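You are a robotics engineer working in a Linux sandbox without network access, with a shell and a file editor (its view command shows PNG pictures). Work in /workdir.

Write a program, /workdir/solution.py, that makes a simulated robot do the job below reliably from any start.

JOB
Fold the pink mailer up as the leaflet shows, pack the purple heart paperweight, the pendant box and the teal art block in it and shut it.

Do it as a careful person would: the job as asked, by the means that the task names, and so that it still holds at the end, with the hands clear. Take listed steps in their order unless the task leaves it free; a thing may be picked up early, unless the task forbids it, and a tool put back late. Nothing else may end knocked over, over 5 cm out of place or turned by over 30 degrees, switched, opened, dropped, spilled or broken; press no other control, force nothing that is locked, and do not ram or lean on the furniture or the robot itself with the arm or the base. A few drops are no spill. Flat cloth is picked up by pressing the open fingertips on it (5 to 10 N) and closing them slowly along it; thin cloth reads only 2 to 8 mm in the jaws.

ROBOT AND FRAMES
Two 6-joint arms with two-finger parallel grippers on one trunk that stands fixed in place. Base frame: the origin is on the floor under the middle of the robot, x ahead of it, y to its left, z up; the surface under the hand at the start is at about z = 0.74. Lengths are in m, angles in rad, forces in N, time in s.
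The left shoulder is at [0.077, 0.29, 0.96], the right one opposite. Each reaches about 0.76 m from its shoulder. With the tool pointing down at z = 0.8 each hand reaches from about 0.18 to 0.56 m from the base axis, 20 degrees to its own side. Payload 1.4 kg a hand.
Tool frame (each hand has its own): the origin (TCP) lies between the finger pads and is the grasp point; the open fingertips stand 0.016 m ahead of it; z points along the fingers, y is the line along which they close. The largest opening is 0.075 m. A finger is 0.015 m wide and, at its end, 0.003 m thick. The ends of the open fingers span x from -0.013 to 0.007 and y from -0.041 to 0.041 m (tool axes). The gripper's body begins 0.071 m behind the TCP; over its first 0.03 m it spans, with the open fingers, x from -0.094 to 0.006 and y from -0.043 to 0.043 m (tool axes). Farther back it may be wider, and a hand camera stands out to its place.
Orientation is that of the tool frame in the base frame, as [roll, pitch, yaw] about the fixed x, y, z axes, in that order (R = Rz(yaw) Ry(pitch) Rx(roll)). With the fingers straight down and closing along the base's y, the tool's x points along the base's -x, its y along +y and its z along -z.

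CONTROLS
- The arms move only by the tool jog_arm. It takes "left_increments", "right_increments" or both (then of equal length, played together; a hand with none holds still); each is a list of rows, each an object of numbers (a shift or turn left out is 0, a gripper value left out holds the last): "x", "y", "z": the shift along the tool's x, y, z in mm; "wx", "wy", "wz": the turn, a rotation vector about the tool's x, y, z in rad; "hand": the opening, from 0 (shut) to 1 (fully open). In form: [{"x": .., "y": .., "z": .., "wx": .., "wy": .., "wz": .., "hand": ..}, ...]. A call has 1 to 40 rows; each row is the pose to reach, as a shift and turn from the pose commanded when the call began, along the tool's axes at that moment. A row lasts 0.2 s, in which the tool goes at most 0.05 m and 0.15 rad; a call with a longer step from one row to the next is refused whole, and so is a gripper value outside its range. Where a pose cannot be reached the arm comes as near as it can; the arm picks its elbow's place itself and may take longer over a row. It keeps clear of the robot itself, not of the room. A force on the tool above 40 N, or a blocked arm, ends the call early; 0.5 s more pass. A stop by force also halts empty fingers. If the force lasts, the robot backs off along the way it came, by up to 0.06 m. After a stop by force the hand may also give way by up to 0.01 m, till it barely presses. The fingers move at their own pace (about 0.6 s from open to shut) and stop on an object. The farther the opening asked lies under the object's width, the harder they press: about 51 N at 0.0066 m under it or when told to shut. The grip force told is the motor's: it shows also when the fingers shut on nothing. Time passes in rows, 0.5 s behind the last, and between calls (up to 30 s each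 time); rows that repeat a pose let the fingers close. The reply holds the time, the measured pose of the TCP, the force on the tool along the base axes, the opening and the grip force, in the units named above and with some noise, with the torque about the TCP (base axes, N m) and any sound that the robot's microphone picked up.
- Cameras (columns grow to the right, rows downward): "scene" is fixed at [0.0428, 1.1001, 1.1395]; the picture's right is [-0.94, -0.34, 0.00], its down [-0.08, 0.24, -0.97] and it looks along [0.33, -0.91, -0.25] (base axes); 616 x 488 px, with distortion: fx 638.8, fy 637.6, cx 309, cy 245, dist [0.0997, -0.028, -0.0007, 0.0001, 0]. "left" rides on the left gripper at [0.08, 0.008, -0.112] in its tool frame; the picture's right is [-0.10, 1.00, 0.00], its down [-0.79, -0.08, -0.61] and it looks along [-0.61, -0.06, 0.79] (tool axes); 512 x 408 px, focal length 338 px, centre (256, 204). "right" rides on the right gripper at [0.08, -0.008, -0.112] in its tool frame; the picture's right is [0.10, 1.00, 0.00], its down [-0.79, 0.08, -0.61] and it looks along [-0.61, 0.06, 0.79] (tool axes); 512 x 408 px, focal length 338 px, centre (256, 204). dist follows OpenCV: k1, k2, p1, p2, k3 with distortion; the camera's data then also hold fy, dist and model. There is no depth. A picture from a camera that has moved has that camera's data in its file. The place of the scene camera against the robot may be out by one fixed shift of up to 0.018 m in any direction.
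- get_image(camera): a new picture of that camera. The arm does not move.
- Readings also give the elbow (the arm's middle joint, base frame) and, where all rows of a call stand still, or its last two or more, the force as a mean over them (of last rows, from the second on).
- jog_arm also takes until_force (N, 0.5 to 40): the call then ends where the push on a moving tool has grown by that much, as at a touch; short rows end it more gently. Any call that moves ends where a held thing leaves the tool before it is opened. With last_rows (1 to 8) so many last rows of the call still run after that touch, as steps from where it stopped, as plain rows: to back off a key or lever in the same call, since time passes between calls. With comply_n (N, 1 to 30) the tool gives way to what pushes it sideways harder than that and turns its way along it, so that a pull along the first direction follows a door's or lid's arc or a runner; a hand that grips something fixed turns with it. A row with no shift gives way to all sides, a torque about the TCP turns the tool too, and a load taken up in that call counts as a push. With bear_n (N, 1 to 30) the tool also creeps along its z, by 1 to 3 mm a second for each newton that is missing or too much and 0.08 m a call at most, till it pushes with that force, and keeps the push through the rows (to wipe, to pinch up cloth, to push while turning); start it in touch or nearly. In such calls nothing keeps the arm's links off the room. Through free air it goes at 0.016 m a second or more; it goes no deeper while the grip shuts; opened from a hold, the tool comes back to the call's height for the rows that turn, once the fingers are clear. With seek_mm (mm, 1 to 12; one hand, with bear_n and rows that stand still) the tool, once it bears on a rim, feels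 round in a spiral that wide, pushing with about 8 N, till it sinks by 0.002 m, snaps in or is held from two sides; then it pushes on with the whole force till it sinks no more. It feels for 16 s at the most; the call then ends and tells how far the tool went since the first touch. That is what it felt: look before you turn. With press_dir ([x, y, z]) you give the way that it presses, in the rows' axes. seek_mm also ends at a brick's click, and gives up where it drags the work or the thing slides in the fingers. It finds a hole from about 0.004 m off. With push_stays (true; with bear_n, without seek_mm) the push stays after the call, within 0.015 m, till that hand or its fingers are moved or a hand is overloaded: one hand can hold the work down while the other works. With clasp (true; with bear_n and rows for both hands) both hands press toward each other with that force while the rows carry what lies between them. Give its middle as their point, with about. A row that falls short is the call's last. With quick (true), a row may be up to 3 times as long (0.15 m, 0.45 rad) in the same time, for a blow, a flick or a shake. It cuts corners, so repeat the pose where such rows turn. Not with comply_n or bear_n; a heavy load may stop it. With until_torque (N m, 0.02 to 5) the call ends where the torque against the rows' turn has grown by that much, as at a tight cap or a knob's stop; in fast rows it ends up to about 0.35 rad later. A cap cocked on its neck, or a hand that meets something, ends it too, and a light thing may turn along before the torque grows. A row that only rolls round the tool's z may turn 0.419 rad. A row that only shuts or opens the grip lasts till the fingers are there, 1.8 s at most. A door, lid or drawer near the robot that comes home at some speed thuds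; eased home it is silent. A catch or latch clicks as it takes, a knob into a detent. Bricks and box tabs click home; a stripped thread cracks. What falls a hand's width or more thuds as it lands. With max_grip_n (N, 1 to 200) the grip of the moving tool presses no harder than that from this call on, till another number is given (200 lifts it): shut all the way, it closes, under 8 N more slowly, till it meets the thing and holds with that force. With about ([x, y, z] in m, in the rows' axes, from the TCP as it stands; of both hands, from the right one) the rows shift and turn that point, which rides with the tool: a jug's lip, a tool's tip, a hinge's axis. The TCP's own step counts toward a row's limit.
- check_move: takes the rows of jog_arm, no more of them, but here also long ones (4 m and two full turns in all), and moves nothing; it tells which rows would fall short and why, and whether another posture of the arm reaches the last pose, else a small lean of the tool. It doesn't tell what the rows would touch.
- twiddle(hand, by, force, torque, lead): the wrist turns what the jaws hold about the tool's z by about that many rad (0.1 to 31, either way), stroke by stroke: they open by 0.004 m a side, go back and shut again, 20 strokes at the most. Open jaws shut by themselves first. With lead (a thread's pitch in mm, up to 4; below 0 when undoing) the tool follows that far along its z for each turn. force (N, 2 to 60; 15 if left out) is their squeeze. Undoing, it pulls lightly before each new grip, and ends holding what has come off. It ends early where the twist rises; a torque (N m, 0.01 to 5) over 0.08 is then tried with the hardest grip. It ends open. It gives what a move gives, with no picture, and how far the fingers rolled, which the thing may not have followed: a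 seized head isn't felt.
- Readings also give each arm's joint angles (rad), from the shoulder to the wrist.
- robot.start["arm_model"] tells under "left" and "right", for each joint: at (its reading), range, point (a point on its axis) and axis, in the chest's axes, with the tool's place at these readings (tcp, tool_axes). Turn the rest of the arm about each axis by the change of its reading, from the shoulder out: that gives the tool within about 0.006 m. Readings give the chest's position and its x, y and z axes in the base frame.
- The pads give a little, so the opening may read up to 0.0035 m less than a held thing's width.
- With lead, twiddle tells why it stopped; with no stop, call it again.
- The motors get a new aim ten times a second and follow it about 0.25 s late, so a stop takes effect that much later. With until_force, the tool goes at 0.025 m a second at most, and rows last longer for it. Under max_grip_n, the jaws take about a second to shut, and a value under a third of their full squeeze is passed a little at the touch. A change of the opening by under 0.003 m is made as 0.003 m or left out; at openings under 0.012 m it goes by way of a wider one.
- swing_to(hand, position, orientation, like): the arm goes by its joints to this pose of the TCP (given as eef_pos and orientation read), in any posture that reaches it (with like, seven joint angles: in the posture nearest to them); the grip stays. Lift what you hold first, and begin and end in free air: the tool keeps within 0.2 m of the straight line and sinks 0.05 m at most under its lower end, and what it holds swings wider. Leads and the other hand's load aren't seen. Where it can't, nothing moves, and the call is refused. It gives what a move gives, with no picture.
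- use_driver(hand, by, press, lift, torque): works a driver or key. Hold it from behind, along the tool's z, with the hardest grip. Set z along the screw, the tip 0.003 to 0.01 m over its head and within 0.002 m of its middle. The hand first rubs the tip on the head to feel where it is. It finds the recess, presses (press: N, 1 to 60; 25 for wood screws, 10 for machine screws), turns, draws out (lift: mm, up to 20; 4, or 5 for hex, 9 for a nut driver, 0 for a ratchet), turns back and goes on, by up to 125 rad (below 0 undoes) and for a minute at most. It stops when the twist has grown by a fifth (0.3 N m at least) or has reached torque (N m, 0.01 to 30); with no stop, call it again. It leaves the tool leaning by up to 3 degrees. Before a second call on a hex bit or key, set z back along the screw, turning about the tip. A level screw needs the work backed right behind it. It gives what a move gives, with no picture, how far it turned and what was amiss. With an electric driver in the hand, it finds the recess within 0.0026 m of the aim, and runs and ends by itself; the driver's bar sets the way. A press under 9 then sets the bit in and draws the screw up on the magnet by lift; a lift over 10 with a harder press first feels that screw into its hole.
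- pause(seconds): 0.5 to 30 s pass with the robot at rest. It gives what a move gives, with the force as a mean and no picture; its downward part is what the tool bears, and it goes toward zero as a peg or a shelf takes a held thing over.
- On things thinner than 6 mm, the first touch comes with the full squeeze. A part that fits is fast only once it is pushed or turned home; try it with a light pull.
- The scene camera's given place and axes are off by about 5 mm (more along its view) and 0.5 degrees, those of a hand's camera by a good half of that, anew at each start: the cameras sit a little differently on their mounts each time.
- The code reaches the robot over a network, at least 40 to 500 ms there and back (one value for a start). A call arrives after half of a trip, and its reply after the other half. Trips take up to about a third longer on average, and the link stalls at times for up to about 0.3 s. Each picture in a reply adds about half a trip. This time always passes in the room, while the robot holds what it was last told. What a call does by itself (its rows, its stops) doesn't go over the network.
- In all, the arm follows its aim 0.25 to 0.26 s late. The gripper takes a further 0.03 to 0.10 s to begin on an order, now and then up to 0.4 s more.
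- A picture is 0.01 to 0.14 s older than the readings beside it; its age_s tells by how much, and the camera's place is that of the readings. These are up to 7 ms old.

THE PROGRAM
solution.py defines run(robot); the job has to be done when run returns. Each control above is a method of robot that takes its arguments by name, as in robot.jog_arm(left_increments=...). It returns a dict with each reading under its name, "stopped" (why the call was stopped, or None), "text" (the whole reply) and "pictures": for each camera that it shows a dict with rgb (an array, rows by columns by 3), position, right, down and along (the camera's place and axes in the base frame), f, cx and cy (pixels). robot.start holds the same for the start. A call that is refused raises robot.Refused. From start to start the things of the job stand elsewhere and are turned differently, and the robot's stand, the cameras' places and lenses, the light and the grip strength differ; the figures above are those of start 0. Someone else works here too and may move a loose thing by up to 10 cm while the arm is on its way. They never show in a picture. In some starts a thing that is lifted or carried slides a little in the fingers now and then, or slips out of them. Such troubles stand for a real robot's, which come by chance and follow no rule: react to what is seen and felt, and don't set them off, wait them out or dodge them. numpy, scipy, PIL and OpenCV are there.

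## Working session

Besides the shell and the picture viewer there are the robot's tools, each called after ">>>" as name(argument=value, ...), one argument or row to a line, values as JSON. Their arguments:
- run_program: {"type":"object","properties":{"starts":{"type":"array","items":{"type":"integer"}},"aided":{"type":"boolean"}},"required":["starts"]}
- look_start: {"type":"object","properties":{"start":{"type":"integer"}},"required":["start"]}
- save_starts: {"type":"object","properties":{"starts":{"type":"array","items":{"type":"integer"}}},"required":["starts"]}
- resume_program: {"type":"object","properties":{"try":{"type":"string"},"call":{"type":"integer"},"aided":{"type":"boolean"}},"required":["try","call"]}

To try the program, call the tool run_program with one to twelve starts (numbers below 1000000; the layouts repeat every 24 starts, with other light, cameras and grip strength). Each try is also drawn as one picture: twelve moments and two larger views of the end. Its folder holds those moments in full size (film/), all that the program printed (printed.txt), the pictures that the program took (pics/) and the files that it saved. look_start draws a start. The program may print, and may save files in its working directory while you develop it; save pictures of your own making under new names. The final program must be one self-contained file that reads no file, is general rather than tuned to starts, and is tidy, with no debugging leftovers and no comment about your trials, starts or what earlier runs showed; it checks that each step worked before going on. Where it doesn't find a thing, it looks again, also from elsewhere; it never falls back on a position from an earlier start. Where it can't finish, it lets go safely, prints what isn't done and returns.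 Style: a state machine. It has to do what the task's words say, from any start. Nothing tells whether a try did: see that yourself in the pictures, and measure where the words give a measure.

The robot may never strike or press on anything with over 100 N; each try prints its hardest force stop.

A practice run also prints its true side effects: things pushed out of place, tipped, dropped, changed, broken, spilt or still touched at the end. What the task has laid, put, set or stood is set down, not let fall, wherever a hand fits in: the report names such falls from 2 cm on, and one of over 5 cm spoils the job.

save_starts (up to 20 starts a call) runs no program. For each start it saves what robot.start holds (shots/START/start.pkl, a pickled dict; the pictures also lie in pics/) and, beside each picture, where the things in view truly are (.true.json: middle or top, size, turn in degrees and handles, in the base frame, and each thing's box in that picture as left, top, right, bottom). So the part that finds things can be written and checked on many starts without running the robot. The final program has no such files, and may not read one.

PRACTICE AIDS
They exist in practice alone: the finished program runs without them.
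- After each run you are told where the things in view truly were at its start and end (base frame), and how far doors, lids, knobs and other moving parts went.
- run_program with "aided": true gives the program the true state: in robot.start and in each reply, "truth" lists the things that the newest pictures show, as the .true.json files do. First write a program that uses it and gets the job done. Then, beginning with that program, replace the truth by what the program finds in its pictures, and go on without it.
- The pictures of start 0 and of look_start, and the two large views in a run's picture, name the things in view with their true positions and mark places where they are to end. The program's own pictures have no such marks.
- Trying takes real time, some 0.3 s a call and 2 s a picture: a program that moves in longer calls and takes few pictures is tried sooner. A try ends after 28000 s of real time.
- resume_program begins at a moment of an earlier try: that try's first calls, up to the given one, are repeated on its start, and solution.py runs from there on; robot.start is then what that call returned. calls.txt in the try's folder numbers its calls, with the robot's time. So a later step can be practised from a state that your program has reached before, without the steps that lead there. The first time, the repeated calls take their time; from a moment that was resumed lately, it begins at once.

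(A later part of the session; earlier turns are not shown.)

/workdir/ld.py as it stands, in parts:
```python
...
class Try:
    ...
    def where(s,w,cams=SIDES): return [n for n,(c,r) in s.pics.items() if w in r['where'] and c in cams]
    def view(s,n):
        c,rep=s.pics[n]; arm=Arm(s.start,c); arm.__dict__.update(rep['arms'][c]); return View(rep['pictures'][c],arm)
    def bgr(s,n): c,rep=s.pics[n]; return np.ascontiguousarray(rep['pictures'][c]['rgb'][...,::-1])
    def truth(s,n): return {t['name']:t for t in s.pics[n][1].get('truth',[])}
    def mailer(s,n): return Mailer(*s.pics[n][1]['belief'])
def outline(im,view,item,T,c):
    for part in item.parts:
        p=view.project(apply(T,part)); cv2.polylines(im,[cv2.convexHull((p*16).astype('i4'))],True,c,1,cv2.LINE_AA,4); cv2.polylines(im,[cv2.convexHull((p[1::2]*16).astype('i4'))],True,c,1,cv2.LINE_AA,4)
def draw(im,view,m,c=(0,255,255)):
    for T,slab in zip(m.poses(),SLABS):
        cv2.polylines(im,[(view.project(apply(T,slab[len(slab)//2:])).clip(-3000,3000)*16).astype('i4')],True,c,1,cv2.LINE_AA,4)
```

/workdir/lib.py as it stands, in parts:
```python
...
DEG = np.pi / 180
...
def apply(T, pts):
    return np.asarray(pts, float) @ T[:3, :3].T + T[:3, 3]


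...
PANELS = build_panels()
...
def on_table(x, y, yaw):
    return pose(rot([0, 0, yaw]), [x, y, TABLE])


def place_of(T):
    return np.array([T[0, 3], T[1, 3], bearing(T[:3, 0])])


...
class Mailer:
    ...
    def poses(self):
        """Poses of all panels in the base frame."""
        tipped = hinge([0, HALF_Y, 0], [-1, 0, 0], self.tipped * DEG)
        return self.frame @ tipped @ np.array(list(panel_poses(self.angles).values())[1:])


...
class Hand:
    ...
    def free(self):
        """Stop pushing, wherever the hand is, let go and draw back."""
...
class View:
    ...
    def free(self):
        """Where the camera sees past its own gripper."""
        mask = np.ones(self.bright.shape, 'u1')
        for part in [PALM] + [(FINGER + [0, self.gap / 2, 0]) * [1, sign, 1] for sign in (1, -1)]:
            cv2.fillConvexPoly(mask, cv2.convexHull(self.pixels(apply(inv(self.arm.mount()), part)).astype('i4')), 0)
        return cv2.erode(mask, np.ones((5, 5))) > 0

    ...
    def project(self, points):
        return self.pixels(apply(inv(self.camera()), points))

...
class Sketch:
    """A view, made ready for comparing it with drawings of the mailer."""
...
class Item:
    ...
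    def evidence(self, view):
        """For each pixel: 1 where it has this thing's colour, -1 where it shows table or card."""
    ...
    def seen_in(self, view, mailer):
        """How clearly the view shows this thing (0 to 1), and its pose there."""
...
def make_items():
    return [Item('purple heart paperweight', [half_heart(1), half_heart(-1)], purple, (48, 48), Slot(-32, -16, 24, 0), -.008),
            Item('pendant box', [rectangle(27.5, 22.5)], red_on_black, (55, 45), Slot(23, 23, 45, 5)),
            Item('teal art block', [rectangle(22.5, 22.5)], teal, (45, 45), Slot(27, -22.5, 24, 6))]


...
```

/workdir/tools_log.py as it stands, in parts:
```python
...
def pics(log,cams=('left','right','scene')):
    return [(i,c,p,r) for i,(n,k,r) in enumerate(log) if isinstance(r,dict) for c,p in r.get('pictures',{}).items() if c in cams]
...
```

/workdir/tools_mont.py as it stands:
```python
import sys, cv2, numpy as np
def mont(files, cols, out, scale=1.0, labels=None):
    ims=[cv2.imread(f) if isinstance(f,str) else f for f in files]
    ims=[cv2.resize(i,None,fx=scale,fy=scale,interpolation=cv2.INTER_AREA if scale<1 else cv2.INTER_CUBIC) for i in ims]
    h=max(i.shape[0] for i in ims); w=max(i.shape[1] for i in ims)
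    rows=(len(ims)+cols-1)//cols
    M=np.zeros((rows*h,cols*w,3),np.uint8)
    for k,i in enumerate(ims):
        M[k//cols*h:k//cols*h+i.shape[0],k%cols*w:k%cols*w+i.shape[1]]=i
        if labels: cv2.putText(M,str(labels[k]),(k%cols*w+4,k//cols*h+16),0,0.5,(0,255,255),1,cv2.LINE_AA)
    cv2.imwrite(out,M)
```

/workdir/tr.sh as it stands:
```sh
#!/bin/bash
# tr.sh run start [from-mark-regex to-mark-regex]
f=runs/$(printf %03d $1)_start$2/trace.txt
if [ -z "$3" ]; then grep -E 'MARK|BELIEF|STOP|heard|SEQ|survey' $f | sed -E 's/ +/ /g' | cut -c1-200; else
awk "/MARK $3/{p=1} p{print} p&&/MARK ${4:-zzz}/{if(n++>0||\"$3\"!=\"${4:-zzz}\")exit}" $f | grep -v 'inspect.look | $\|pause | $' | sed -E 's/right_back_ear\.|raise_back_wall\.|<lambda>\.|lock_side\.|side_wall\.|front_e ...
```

```bash
cd /workdir; for k in 5 2; do ./tr.sh 72 $k | tail -n 9 | cut -c1-190; done; ./tr.sh 72 5 move_teal1 slide_blank1 | head -32; ./tr.sh 72 14 | sed -n '5,14p;32,60p' | cut -c1-190
```

```text
MARK left_front_ear1 271
 # BELIEF [414. 8. -92.] back=36 back earR=76 tip=0 [[239, 300, 68], [594, 200, -168], [410, -360, -10]] cpu 4
MARK roll_right_side1 287
 305 547 lock_side.side_wall.roll | beR=89 tR=80 oR=89 iR=87 feR=89 M=419,9,-93,t1 STOP stopped in row 19 (right hand): the held thing left the tool; the commanded pose is now the measured o
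 311 555 lock_side.side_wall.seat | tR=82 iR=98 M=416,9,-93,t0 heard: click |r [ 85 -10 11] d[1 2 2] g9.5/5 F8
 # BELIEF [411. 9. -93.] front=94 topR=81 innerR=99 front earL=82 tip=0 [[238, 302, 65], [423, -99, -10], [410, -360, -10]] cpu 6
MARK move_pendant2 321
MARK end 337
SEQ find_mailer find_things_to_pack move_pendant move_teal find_things_to_pack move_teal slide_blank front left_back_ear back right_back_ear right_front_ear left_front_ear roll_right_side mo
 # BELIEF [417. 7. -95.] back=37 front earR=96 back earR=80 tip=0 [[510, 280, 87], [597, 197, 80], [410, -360, -10]] cpu 4
MARK left_front_ear1 250
 # BELIEF [419. 5. -95.] back=36 front earR=96 back earR=80 tip=0 [[510, 280, 87], [598, 197, 76], [410, -360, -10]] cpu 4
MARK roll_right_side1 266
 288 579 lock_side.side_wall.seat | tR=84 iR=96 F=88 heard: click |r [85 -8 11] d[1 4 2] g9.3/4 F6
 # BELIEF [423. 7. -95.] front=94 topR=81 innerR=98 front earL=86 tip=0 [[510, 280, 87], [430, -102, 167], [410, -360, -10]] cpu 6
MARK move_pendant2 298
MARK end 312
SEQ find_mailer find_things_to_pack move_heart move_pendant move_teal slide_blank front left_back_ear back right_back_ear right_front_ear left_front_ear roll_right_side move_pendant
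MARK move_teal1 88
 89 90 reach_for.park.swing.swing | 
 90 91 reach_for.park.swing.swing | 
 91 92 set_aside.reach_for.swing.swing | 
 92 93 set_aside.reach_for | |r [317 124 68] d[ 0 -1 0] g74.9/0 F1
 93 0 set_aside.reach_for.look | 
 94 95 set_aside.carry | |r [314 153 3] d[ 0 -2 -1] g74.9/0 F2
 95 97 set_aside.carry.grip | |r [314 154 4] d[0 0 0] g44.4/42 F0
 96 99 set_aside.carry teal=(410, -317, 748, -89.0, 0) | STOP stopped in row 6 (right hand): the held thing left the tool; the commanded pose is now the measured one
 97 100 set_aside.carry.renew.swing | 
 98 101 set_aside.carry.renew.swing | |r [370 175 28] d[0 0 0] g0.0/18 F0
 99 102 withdraw.free | |r [370 175 28] d[0 0 0] g0.0/19 F0
 100 103 withdraw.free | |r [369 146 91] d[ 0 0 -1] g0.0/19 F1
 101 105 withdraw | |r [368 146 159] d[ 0 0 -3] g0.0/19 F2
 102 106 withdraw.park.swing.swing | 
 103 107 withdraw.free | |l [-328 -49 223] d[0 0 0] g74.9/0 F1
 104 110 inspect.rest | |r [187 86 214] d[ 0 0 -1] g74.9/0 F2
 105 112 inspect.rest | |l [-144 54 215] d[-2 0 0] g74.9/0 F3
 # BELIEF [275. 30. -96.] tip=0 [[237, 301, 68], [593, 202, -168], None] cpu 1
MARK find_things_to_pack2 107
 108 114 search.park.swing.swing | 
 109 116 search.park.swing.swing | 
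 110 117 search.swing.swing | 
 111 0 search.look | 
 112 118 search.swing.swing | 
 113 0 search.look | 
 114 119 search.swing.swing | 
 115 0 search.look | 
 116 121 search.swing.swing | 
 117 0 search.look | 
 118 122 search.park.swing.swing | 
 119 123 search.swing.swing | 
 # BELIEF [463. 14. 123.] tip=0 [[427, 223, -122], [680, 106, 44], [470, -487, -10]] cpu 2
MARK move_heart1 72
 80 77 set_aside.carry purp=(460, 225, 748, 166.0, 0) | STOP stopped in row 8 (left hand): the held thing left the tool; the commanded pose is now the measured one
 # BELIEF [462. 13. 123.] tip=0 [[454, 214, -147], [680, 103, 42], [470, -487, -10]] cpu 1
MARK move_heart2 89
 # BELIEF [463. 13. 123.] tip=0 [[625, 202, 172], [680, 106, 42], [470, -487, -10]] cpu 1
MARK move_pendant1 109
 # BELIEF [462. 13. 123.] tip=0 [[624, 202, 174], [698, 134, 72], [470, -487, -10]] cpu 1
MARK slide_blank1 129
 # BELIEF [452. 8. 164.] tip=0 [[627, 204, 170], [701, 135, 74], [470, -487, -10]] cpu 1
 # BELIEF [424. 11. 265.] front=86 back=38 back earR=81 tip=0 [[624, 202, 170], [698, 133, 72], [470, -487, -10]] cpu 4
MARK left_front_ear1 297
 # BELIEF [425. 10. 265.] back=36 back earR=82 front earL=95 tip=0 [[625, 203, 172], [698, 134, 72], [470, -487, -10]] cpu 4
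MARK roll_right_side1 313
 331 611 lock_side.side_wall.roll | beR=89 iR=99 tR=70 oR=89 feR=89 M=434,13,-92,t1 STOP stopped in row 19 (right hand): the held thing left the tool; the commanded pose is now the measured 
 352 643 lock_side.side_wall.seat | M=428,14,-94,t0 heard: click |r [ 83 -10 12] d[-1 2 3] g9.3/10 F10
 # BELIEF [427. 14. 266.] front=86 back earR=82 innerR=84 front earL=94 tip=0 [[625, 204, 173], [697, 136, 74], [470, -487, -10]] cpu 6
MARK roll_left_side1 362
 378 694 lock_side.side_wall.seat | tL=80 iL=101 heard: click |l [-85 -10 20] d[-1 2 11] g9.0/31 F34
 # BELIEF [426. 13. 266.] front=86 back earR=82 innerR=84 front earL=94 tip=0 [[625, 204, 172], [697, 135, 72], [470, -487, -10]] cpu 5
MARK pack_heart1 390
 # BELIEF [430. 14. 266.] front=86 back earR=82 innerR=84 front earL=94 tip=0 [[414, 46, 175, 'P'], [699, 134, 72], [470, -487, -10]] cpu 2
MARK pack_pendant1 412
 # BELIEF [ 329. -132. 328.] front=86 back earR=82 innerR=84 front earL=94 tip=0 [[414, 46, 175, 'P'], [453, -10, -94], [470, -487, -10]] cpu 1
MARK slide_mailer_back1 434
 # BELIEF [ 330. -133. 327.] front=86 back earR=82 innerR=84 front earL=94 tip=0 [[414, 46, 175, 'P'], [452, -13, 88], [470, -487, -10]] cpu 1
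MARK slide_mailer_back2 442
 # BELIEF [ 330. -133. 327.] front=86 back earR=82 innerR=84 front earL=94 tip=0 [[414, 46, 175, 'P'], [453, -11, 86], [470, -487, -10]] cpu 1
MARK slide_mailer_back3 450
 # BELIEF [ 329. -132. 327.] front=86 back earR=82 innerR=84 front earL=94 tip=0 [[414, 46, 175, 'P'], [452, -10, 86], [470, -487, -10]] cpu 1
MARK slide_mailer_back4 458
 # BELIEF [ 330. -133. 327.] front=86 back earR=82 innerR=84 front earL=94 tip=0 [[414, 46, 175, 'P'], [452, -11, 88], [470, -487, -10]] cpu 1
MARK slide_mailer_back5 466
 # BELIEF [ 330. -133. 327.] front=86 back earR=82 innerR=84 front earL=94 tip=0 [[414, 46, 175, 'P'], [453, -12, 88], [470, -487, -10]] cpu 1
MARK slide_mailer_back6 474
 # BELIEF [ 330. -132. 327.] front=86 back earR=82 innerR=84 front earL=94 tip=0 [[414, 46, 175, 'P'], [452, -12, -94], [470, -487, -10]] cpu 1
MARK end 486
SEQ find_mailer find_things_to_pack move_heart move_heart move_pendant slide_blank slide_blank slide_blank slide_blank slide_blank front left_back_ear back right_back_ear right_front_ear lef
```

```bash
cd /workdir && ./tr.sh 72 14 roll_right_side1 slide_mailer_back1 | grep -v 'swing | $' | sed -n '17,200p' | cut -c1-130; cat > tmp/i5.py <<'E'
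from ld import *
ims=[]; items=make_items()
for a in sys.argv[1:]:
  r,k,w,i=a.split(':'); t=Try(r,k); n=t.where(w)[int(i)]
  v=t.view(n); m=t.mailer(n); im=t.bgr(n).copy()
  for it in items:
      c,T=it.seen_in(v,m); print(k,n,it.name[:4],round(c,2), None if T is None else np.round(place_of(T)/[.001,.001,DEG]),end=' | ')
      if T is not None: outline(im,v,it,T,(0,255,255))
  print(); ims+=[im, np.dstack([((it.evidence(v)+1)*127).astype('u1') for it in items])]
mont(ims,4,'tmp/m1.png',.8)
E
./py tmp/i5.py 72:1:peek:0 72:1:peek:1 72:14:peek:0 72:2:inspect:-2
```

```text
 330 606 roll | iR=8 tR=18 oR=76 M=432,14,-92,t0 |r [ 94 -13 108] d[ 2 -1 -2] g0.0/36 F2
 331 611 roll | beR=89 iR=99 tR=70 oR=89 feR=89 M=434,13,-92,t1 STOP stopped in row 19 (right hand): the held thing left the tool;
 333 613 roll.renew.swing | |r [79 -8 20] d[0 0 0] g17.9/0 F1
 334 614 seat.squeeze | beL=90 iR=111 M=431,12,-94,t1 |r [ 85 -13 23] d[ 3 -1 -3] g8.6/53 F3
 336 617 seat | M=431,11,-94,t1 |r [ 85 -13 23] d[ 1 -1 -3] g9.0/9 F3
 337 620 seat | iR=104 tR=77 M=429,12,-94,t0 |r [ 84 -12 10] d[0 0 1] g9.3/4 F6
 338 621 seat | |r [ 82 -13 25] d[ 0 -1 -1] g18.2/0 F1
 339 622 seat.squeeze | M=429,13,-94,t0 |r [ 83 -13 25] d[ 1 -1 -1] g8.6/54 F0
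 341 626 seat | |r [ 84 -13 25] d[ 0 -1 -1] g9.3/12 F1
 342 628 seat | |r [ 84 -10 14] d[0 2 5] g9.3/13 F14
 343 629 seat | iR=102 |r [ 82 -12 25] d[ 0 0 -1] g18.2/0 F1
 344 630 seat.squeeze | iR=104 M=429,14,-94,t0 |r [ 82 -13 26] d[ 0 -1 0] g8.6/54 F0
 346 634 seat | |r [ 83 -12 26] d[-1 0 0] g9.3/7 F1
 347 635 seat | iR=101 tR=80 |r [ 83 -10 12] d[-1 2 3] g9.3/6 F8
 348 637 seat | M=429,13,-94,t0 |r [ 81 -12 24] d[-1 0 -2] g18.2/0 F1
 349 638 seat.squeeze | M=429,14,-94,t0 |r [ 82 -12 25] d[ 0 0 -1] g8.6/54 F0
 351 642 seat | M=428,14,-95,t0 |r [ 83 -12 25] d[-1 0 -1] g9.3/9 F2
 352 643 seat | M=428,14,-94,t0 heard: click |r [ 83 -10 12] d[-1 2 3] g9.3/10 F10
 353 644 seat.let_go.grip | M=428,14,-95,t0 |r [ 86 -15 6] d[ 2 -3 -3] g30.4/0 F3
 354 646 seat.let_go | |r [ 83 -43 70] d[-1 0 -1] g30.4/0 F1
 355 649 rest | F=88 |r [180 -68 214] d[-1 1 -1] g74.6/0 F2
 356 650 free | M=428,14,-94,t0 |l [-89 22 30] d[0 0 0] g1.9/53 F2
 357 651 free.grip | M=429,14,-95,t0 |l [-89 23 31] d[0 0 0] g22.1/0 F0
 358 652 free | |l [-87 -28 77] d[1 2 0] g22.1/0 F2
 359 653 inspect.rest | |r [180 -67 214] d[-1 1 -1] g74.6/0 F1
 360 656 inspect.rest | |l [-148 -95 215] d[0 0 0] g74.6/0 F2
 # BELIEF [427. 14. 266.] front=86 back earR=82 innerR=84 front earL=94 tip=0 [[625, 204, 173], [697, 136, 74], [470, -487, -10]] 
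MARK roll_left_side1 362
 363 665 pinch | |r [ 85 -36 79] d[ 0 -2 2] g34.6/0 F1
 364 666 pinch | |r [87 9 37] d[ 2 -1 1] g34.6/0 F2
 365 668 pinch.grip | M=429,15,-95,t0 |r [86 10 36] d[1 0 0] g9.0/38 F1
 366 672 roll | M=429,15,-94,t0 |l [-238 -12 14] d[-1 0 -1] g0.0/41 F1
 367 673 roll | M=428,14,-94,t7 |r [91 10 35] d[ 1 0 -1] g9.0/39 F1
 368 674 roll | M=427,13,-94,t7 |l [-196 -13 13] d[ 0 -1 -1] g0.0/40 F1
 369 676 roll | oL=8 tL=4 iL=4 M=428,14,-94,t1 |r [84 10 36] d[-1 0 0] g9.0/39 F9
 370 679 roll | oL=82 tL=7 iL=6 |l [-93 -14 107] d[-2 -2 -3] g0.0/41 F1
 371 683 roll | oL=90 tL=91 iL=72 feL=90 M=428,14,-94,t0 |l [-80 -8 25] d[4 4 8] g20.5/17 F17
 372 685 seat.squeeze | tL=68 iL=112 M=428,13,-94,t0 |l [-82 -9 27] d[0 3 1] g8.6/30 F2
 374 688 seat | |l [-83 -8 27] d[1 4 1] g8.6/30 F3
 375 690 seat | |l [-83 -8 27] d[1 4 1] g8.6/30 F2
 376 691 seat | |l [-83 -8 27] d[1 4 1] g8.6/30 F2
 377 692 seat | |l [-83 -8 27] d[1 4 1] g8.6/29 F2
 378 694 seat | tL=80 iL=101 heard: click |l [-85 -10 20] d[-1 2 11] g9.0/31 F34
 379 696 seat.let_go.grip | 
 381 698 let_go.grip.renew.swing | |l [-84 -8 25] d[0 0 0] g29.8/0 F1
 382 699 withdraw.free | |r [87 10 36] d[0 1 0] g9.0/39 F1
 383 700 withdraw.free.grip | |r [87 10 36] d[0 1 0] g28.8/0 F1
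 384 702 withdraw.free | |r [ 85 -43 82] d[-2 -1 -1] g28.8/0 F2
 385 703 withdraw.free | |l [-84 -8 25] d[0 0 0] g29.8/0 F0
 386 704 withdraw.free | |l [-83 -40 86] d[ 0 1 -1] g29.8/0 F2
 387 707 inspect.rest | |r [185 -71 214] d[ 0 1 -1] g74.6/0 F2
 388 710 inspect.rest | |l [-145 -95 215] d[0 0 0] g74.9/0 F2
 # BELIEF [426. 13. 266.] front=86 back earR=82 innerR=84 front earL=94 tip=0 [[625, 204, 172], [697, 135, 72], [470, -487, -10]] 
MARK pack_heart1 390
 394 720 pack.reach_for | |l [-205 165 70] d[ 0 -2 2] g74.9/0 F1
 395 0 pack.reach_for.look | 
 396 722 pack.carry | |l [-201 201 9] d[-1 2 5] g74.9/0 F2
 397 724 pack.carry.grip purp=(637, 208, 751, 125.0, 0) | |l [-201 200 7] d[0 1 3] g47.0/41 F1
 398 729 pack.carry purp=(423, 52, 826, 130.0, 1) | M=428,13,-94,t1 |l [-32 -5 81] d[0 1 3] g47.0/41 F2
 399 731 pack.carry purp=(421, 53, 776, 130.0, 0) | |l [-32 -8 31] d[ 0 -2 2] g47.0/41 F1
 400 733 pack.carry purp=(421, 53, 755, 130.0, 0) | M=428,13,-94,t2 |l [-33 -7 10] d[-1 -1 1] g47.0/42 F0
 401 734 pack.carry purp=(422, 52, 752, 130.0, 0) | lid=-3 M=429,13,-94,t1 |l [-32 -6 7] d[0 0 2] g47.0/40 F3
 402 735 pack.carry.release.grip purp=(425, 54, 751, 129.0, 0) | M=432,15,-95,t0 |l [-32 -7 6] d[ 0 -1 1] g55.0/0 F1
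 403 736 pack.carry.release | lid=-2 |l [-32 -18 31] d[ 0 1 -2] g55.0/0 F3
 404 738 pack.carry.release | |l [-33 -49 104] d[-1 2 -2] g55.0/0 F1
 405 740 pack.rest | |l [-146 -93 214] d[ 0 1 -1] g74.9/0 F1
 406 743 pack.peek | |l [-100 -16 215] d[ 0 -1 0] g74.9/0 F3
 407 0 pack.peek.look | 
 408 745 pack.peek.rest | |l [-147 -94 213] d[-1 0 -2] g74.9/0 F2
 409 747 inspect.rest | |r [184 -74 215] d[ 0 -2 0] g74.6/0 F1
 410 748 inspect.rest | |l [-147 -94 214] d[-1 0 -1] g74.9/0 F1
 # BELIEF [430. 14. 266.] front=86 back earR=82 innerR=84 front earL=94 tip=0 [[414, 46, 175, 'P'], [699, 134, 72], [470, -487, -1
MARK pack_pendant1 412
 416 755 pack.reach_for | |l [-151 214 54] d[0 0 1] g74.9/0 F2
 417 0 pack.reach_for.look | 
 418 757 pack.carry | |l [-137 266 6] d[1 3 2] g74.9/0 F3
 419 759 pack.carry.grip pend=(702, 135, 748, 163.0, 0) | |l [-137 265 5] d[0 2 1] g53.1/41 F1
 420 765 pack.carry purp=(317, -93, 751, 176.0, 0) pend=(437, -8, 821, 175.0, 1) | lid=1 M=353,-119,-46,t0 |l [22 11 77] d[-1 -1 -
 421 766 pack.carry purp=(319, -94, 751, 175.0, 0) pend=(448, -10, 773, 175.0, 1) | M=354,-121,-46,t0 |l [22 22 30] d[-1 -3 1] g53
 422 769 pack.carry pend=(455, -10, 753, 175.0, 1) | |l [22 29 10] d[-1 -1 1] g53.1/41 F1
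 423 770 pack.carry pend=(455, -10, 748, 175.0, 1) | |l [22 29 5] d[-1 -1 0] g53.1/40 F2
 424 771 pack.carry.release.grip | |l [22 29 5] d[-1 -1 0] g62.1/0 F1
 425 772 pack.carry.release | |l [24 10 26] d[ 1 1 -1] g62.1/0 F2
 426 774 pack.carry.release purp=(295, -108, 751, -172.0, 0) | M=336,-126,-34,t0 |l [ 23 -47 83] d[0 0 0] g62.1/0 F1
 427 776 pack.rest purp=(293, -112, 751, -171.0, 0) | M=334,-130,-33,t0 |l [-144 -99 214] d[ 0 0 -1] g74.9/0 F2
 428 779 pack.peek | |l [-99 -15 215] d[1 0 0] g74.9/0 F2
 429 0 pack.peek.look | 
 430 781 pack.peek.rest | |l [-145 -99 215] d[-1 0 0] g74.9/0 F3
 431 784 inspect.rest | |r [185 -76 215] d[ 0 -2 0] g74.6/0 F2
 432 784 inspect.rest | |l [-145 -99 215] d[-1 0 0] g74.9/0 F1
 # BELIEF [ 329. -132. 328.] front=86 back earR=82 innerR=84 front earL=94 tip=0 [[414, 46, 175, 'P'], [453, -10, -94], [470, -487
MARK slide_mailer_back1 434
1 332 purp 0.73 [405.  33. -95.] | 1 332 pend 0.5 [384. -91. -24.] | 1 332 teal 0.0 None | 
1 354 purp 0.75 [404.  33. -96.] | 1 354 pend 0.57 [386. -90. -26.] | 1 354 teal 0.0 None | 
14 407 purp 0.77 [414.  46. 175.] | 14 407 pend 0.75 [394. -81. 160.] | 14 407 teal 0.0 None | 
2 297 purp 0.53 [515. 279. -32.] | 2 297 pend 0.0 None | 2 297 teal 0.0 None | 
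```

View /workdir/tmp/m1.png

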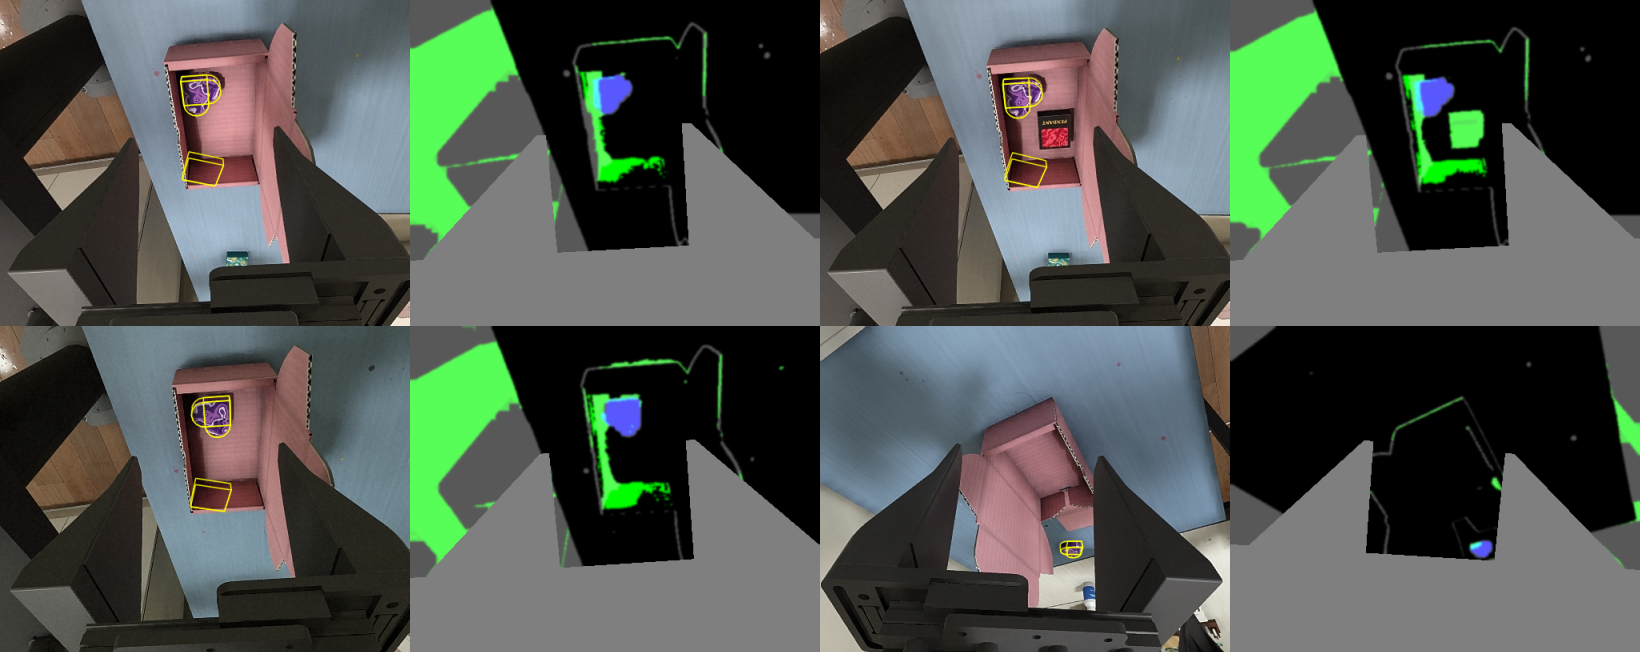

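```bash
cd /workdir && cat > tmp/c1.py <<'E'
from ld import *
np.set_printoptions(precision=2, suppress=True, linewidth=200)
for r,k in ((72,1),(72,2),(72,5),(72,14),(71,1)):
    t=Try(r,k); T={}
    for n,(c,rep) in t.pics.items():
        T.update(t.truth(n))
        if not('peek' in rep['where'] or 'reach_for' in rep['where']): continue
        v=t.view(n); m=t.mailer(n); it=make_items()[1]; q,P=it.seen_in(v,m); tr=T['pendant box']
        if 'peek' in rep['where']:
            lab=Sketch(v,1).draw(m.poses()); names=list(PANELS); w=np.isin(lab,[names.index(x)+1 for x in ('innerR','front','innerL')])&v.free()&(v.red+v.yellow>.5)
            print(k,n,'wall red',np.percentile(v.red[w],[50,90,99]),'R/B',np.percentile((v.red+v.yellow)[w],[50,90,99]),'bright',np.percentile(v.bright[w],[1,10,50])/np.percentile(v.bright,75))
        P=on_table(*tr['centre'][:2],(tr['yaw']+90)*DEG) if P is None or np.linalg.norm(P[:2,3]-tr['centre'][:2])>.02 else P
        mk=np.zeros(v.red.shape,'u1'); cv2.fillConvexPoly(mk,cv2.convexHull(v.project(apply(P,it.parts[0])).clip(-999,999).astype('i4')),1); mk=(mk>0)&v.free()
        if mk.sum()>1000:
            w=mk&(v.red>.6)&(v.bright>70)
            if w.sum()>50: print(k,n,'   pend',mk.sum(),'share %.2f'%(w.sum()/mk.sum()),'red',np.percentile(v.red[w],[10,30,50,90]),'dark',np.percentile(v.bright[mk&~w],[30,60,80])/np.percentile(v.bright,75),'darkred',np.percentile(v.red[mk&~w],[10,50,80]))
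E
./py tmp/c1.py
```

```text
1 77    pend 2034 share 0.17 red [0.65 0.7  0.74 0.8 ] dark [0.18 0.36 0.7 ] darkred [-0.15 -0.01  0.11]
1 97    pend 7013 share 0.39 red [0.81 0.97 1.1  1.3 ] dark [0.19 0.3  0.37] darkred [-0.04  0.02  0.12]
1 320    pend 2060 share 0.31 red [0.71 0.84 0.92 1.05] dark [0.17 0.29 0.49] darkred [-0.14 -0.01  0.12]
1 332 wall red [0.75 0.88 1.03] R/B [0.71 0.84 1.01] bright [0.04 0.29 0.64]
1 342    pend 5390 share 0.20 red [0.7  0.78 0.82 0.91] dark [0.11 0.15 0.49] darkred [-0.11 -0.04  0.06]
1 354 wall red [0.76 0.88 0.96] R/B [0.74 0.83 0.91] bright [0.2  0.36 0.6 ]
1 354    pend 2082 share 0.41 red [0.95 1.12 1.28 1.68] dark [0.25 0.32 0.51] darkred [0.13 0.3  0.51]
2 95    pend 7624 share 0.33 red [0.8  0.92 0.96 1.08] dark [0.15 0.3  0.4 ] darkred [-0.1   0.02  0.12]
5 73    pend 7257 share 0.31 red [0.86 1.01 1.11 1.32] dark [0.25 0.29 0.41] darkred [-0.07  0.05  0.13]
14 94    pend 2752 share 0.20 red [0.68 0.8  0.85 0.93] dark [0.14 0.26 0.5 ] darkred [-0.14 -0.    0.1 ]
14 114    pend 6107 share 0.20 red [0.71 0.81 0.85 0.93] dark [0.11 0.2  0.42] darkred [-0.13  0.02  0.07]
14 395    pend 2638 share 0.22 red [0.75 0.92 1.03 1.17] dark [0.17 0.33 0.41] darkred [-0.13  0.01  0.08]
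14 407 wall red [0.76 0.9  0.97] R/B [0.76 0.86 0.93] bright [0.18 0.39 0.66]
14 417    pend 6034 share 0.18 red [0.65 0.7  0.74 0.82] dark [0.1  0.21 0.42] darkred [-0.09  0.02  0.07]
14 429 wall red [0.46 0.47 0.49] R/B [0.5  0.51 0.51] bright [0.36 0.38 0.41]
14 429    pend 2187 share 0.37 red [0.99 1.19 1.35 1.71] dark [0.24 0.33 0.54] darkred [-0.15  0.04  0.15]
1 77    pend 2059 share 0.16 red [0.64 0.7  0.73 0.79] dark [0.18 0.39 0.74] darkred [-0.15 -0.01  0.11]
1 96    pend 6990 share 0.39 red [0.82 0.98 1.11 1.32] dark [0.19 0.29 0.37] darkred [-0.06  0.02  0.12]
1 397    pend 1003 share 0.12 red [0.65 0.75 0.86 0.99] dark [0.11 0.44 0.8 ] darkred [-0.16 -0.04  0.1 ]
1 414    pend 5239 share 0.19 red [0.68 0.75 0.79 0.87] dark [0.11 0.13 0.5 ] darkred [-0.1  -0.04  0.07]
```

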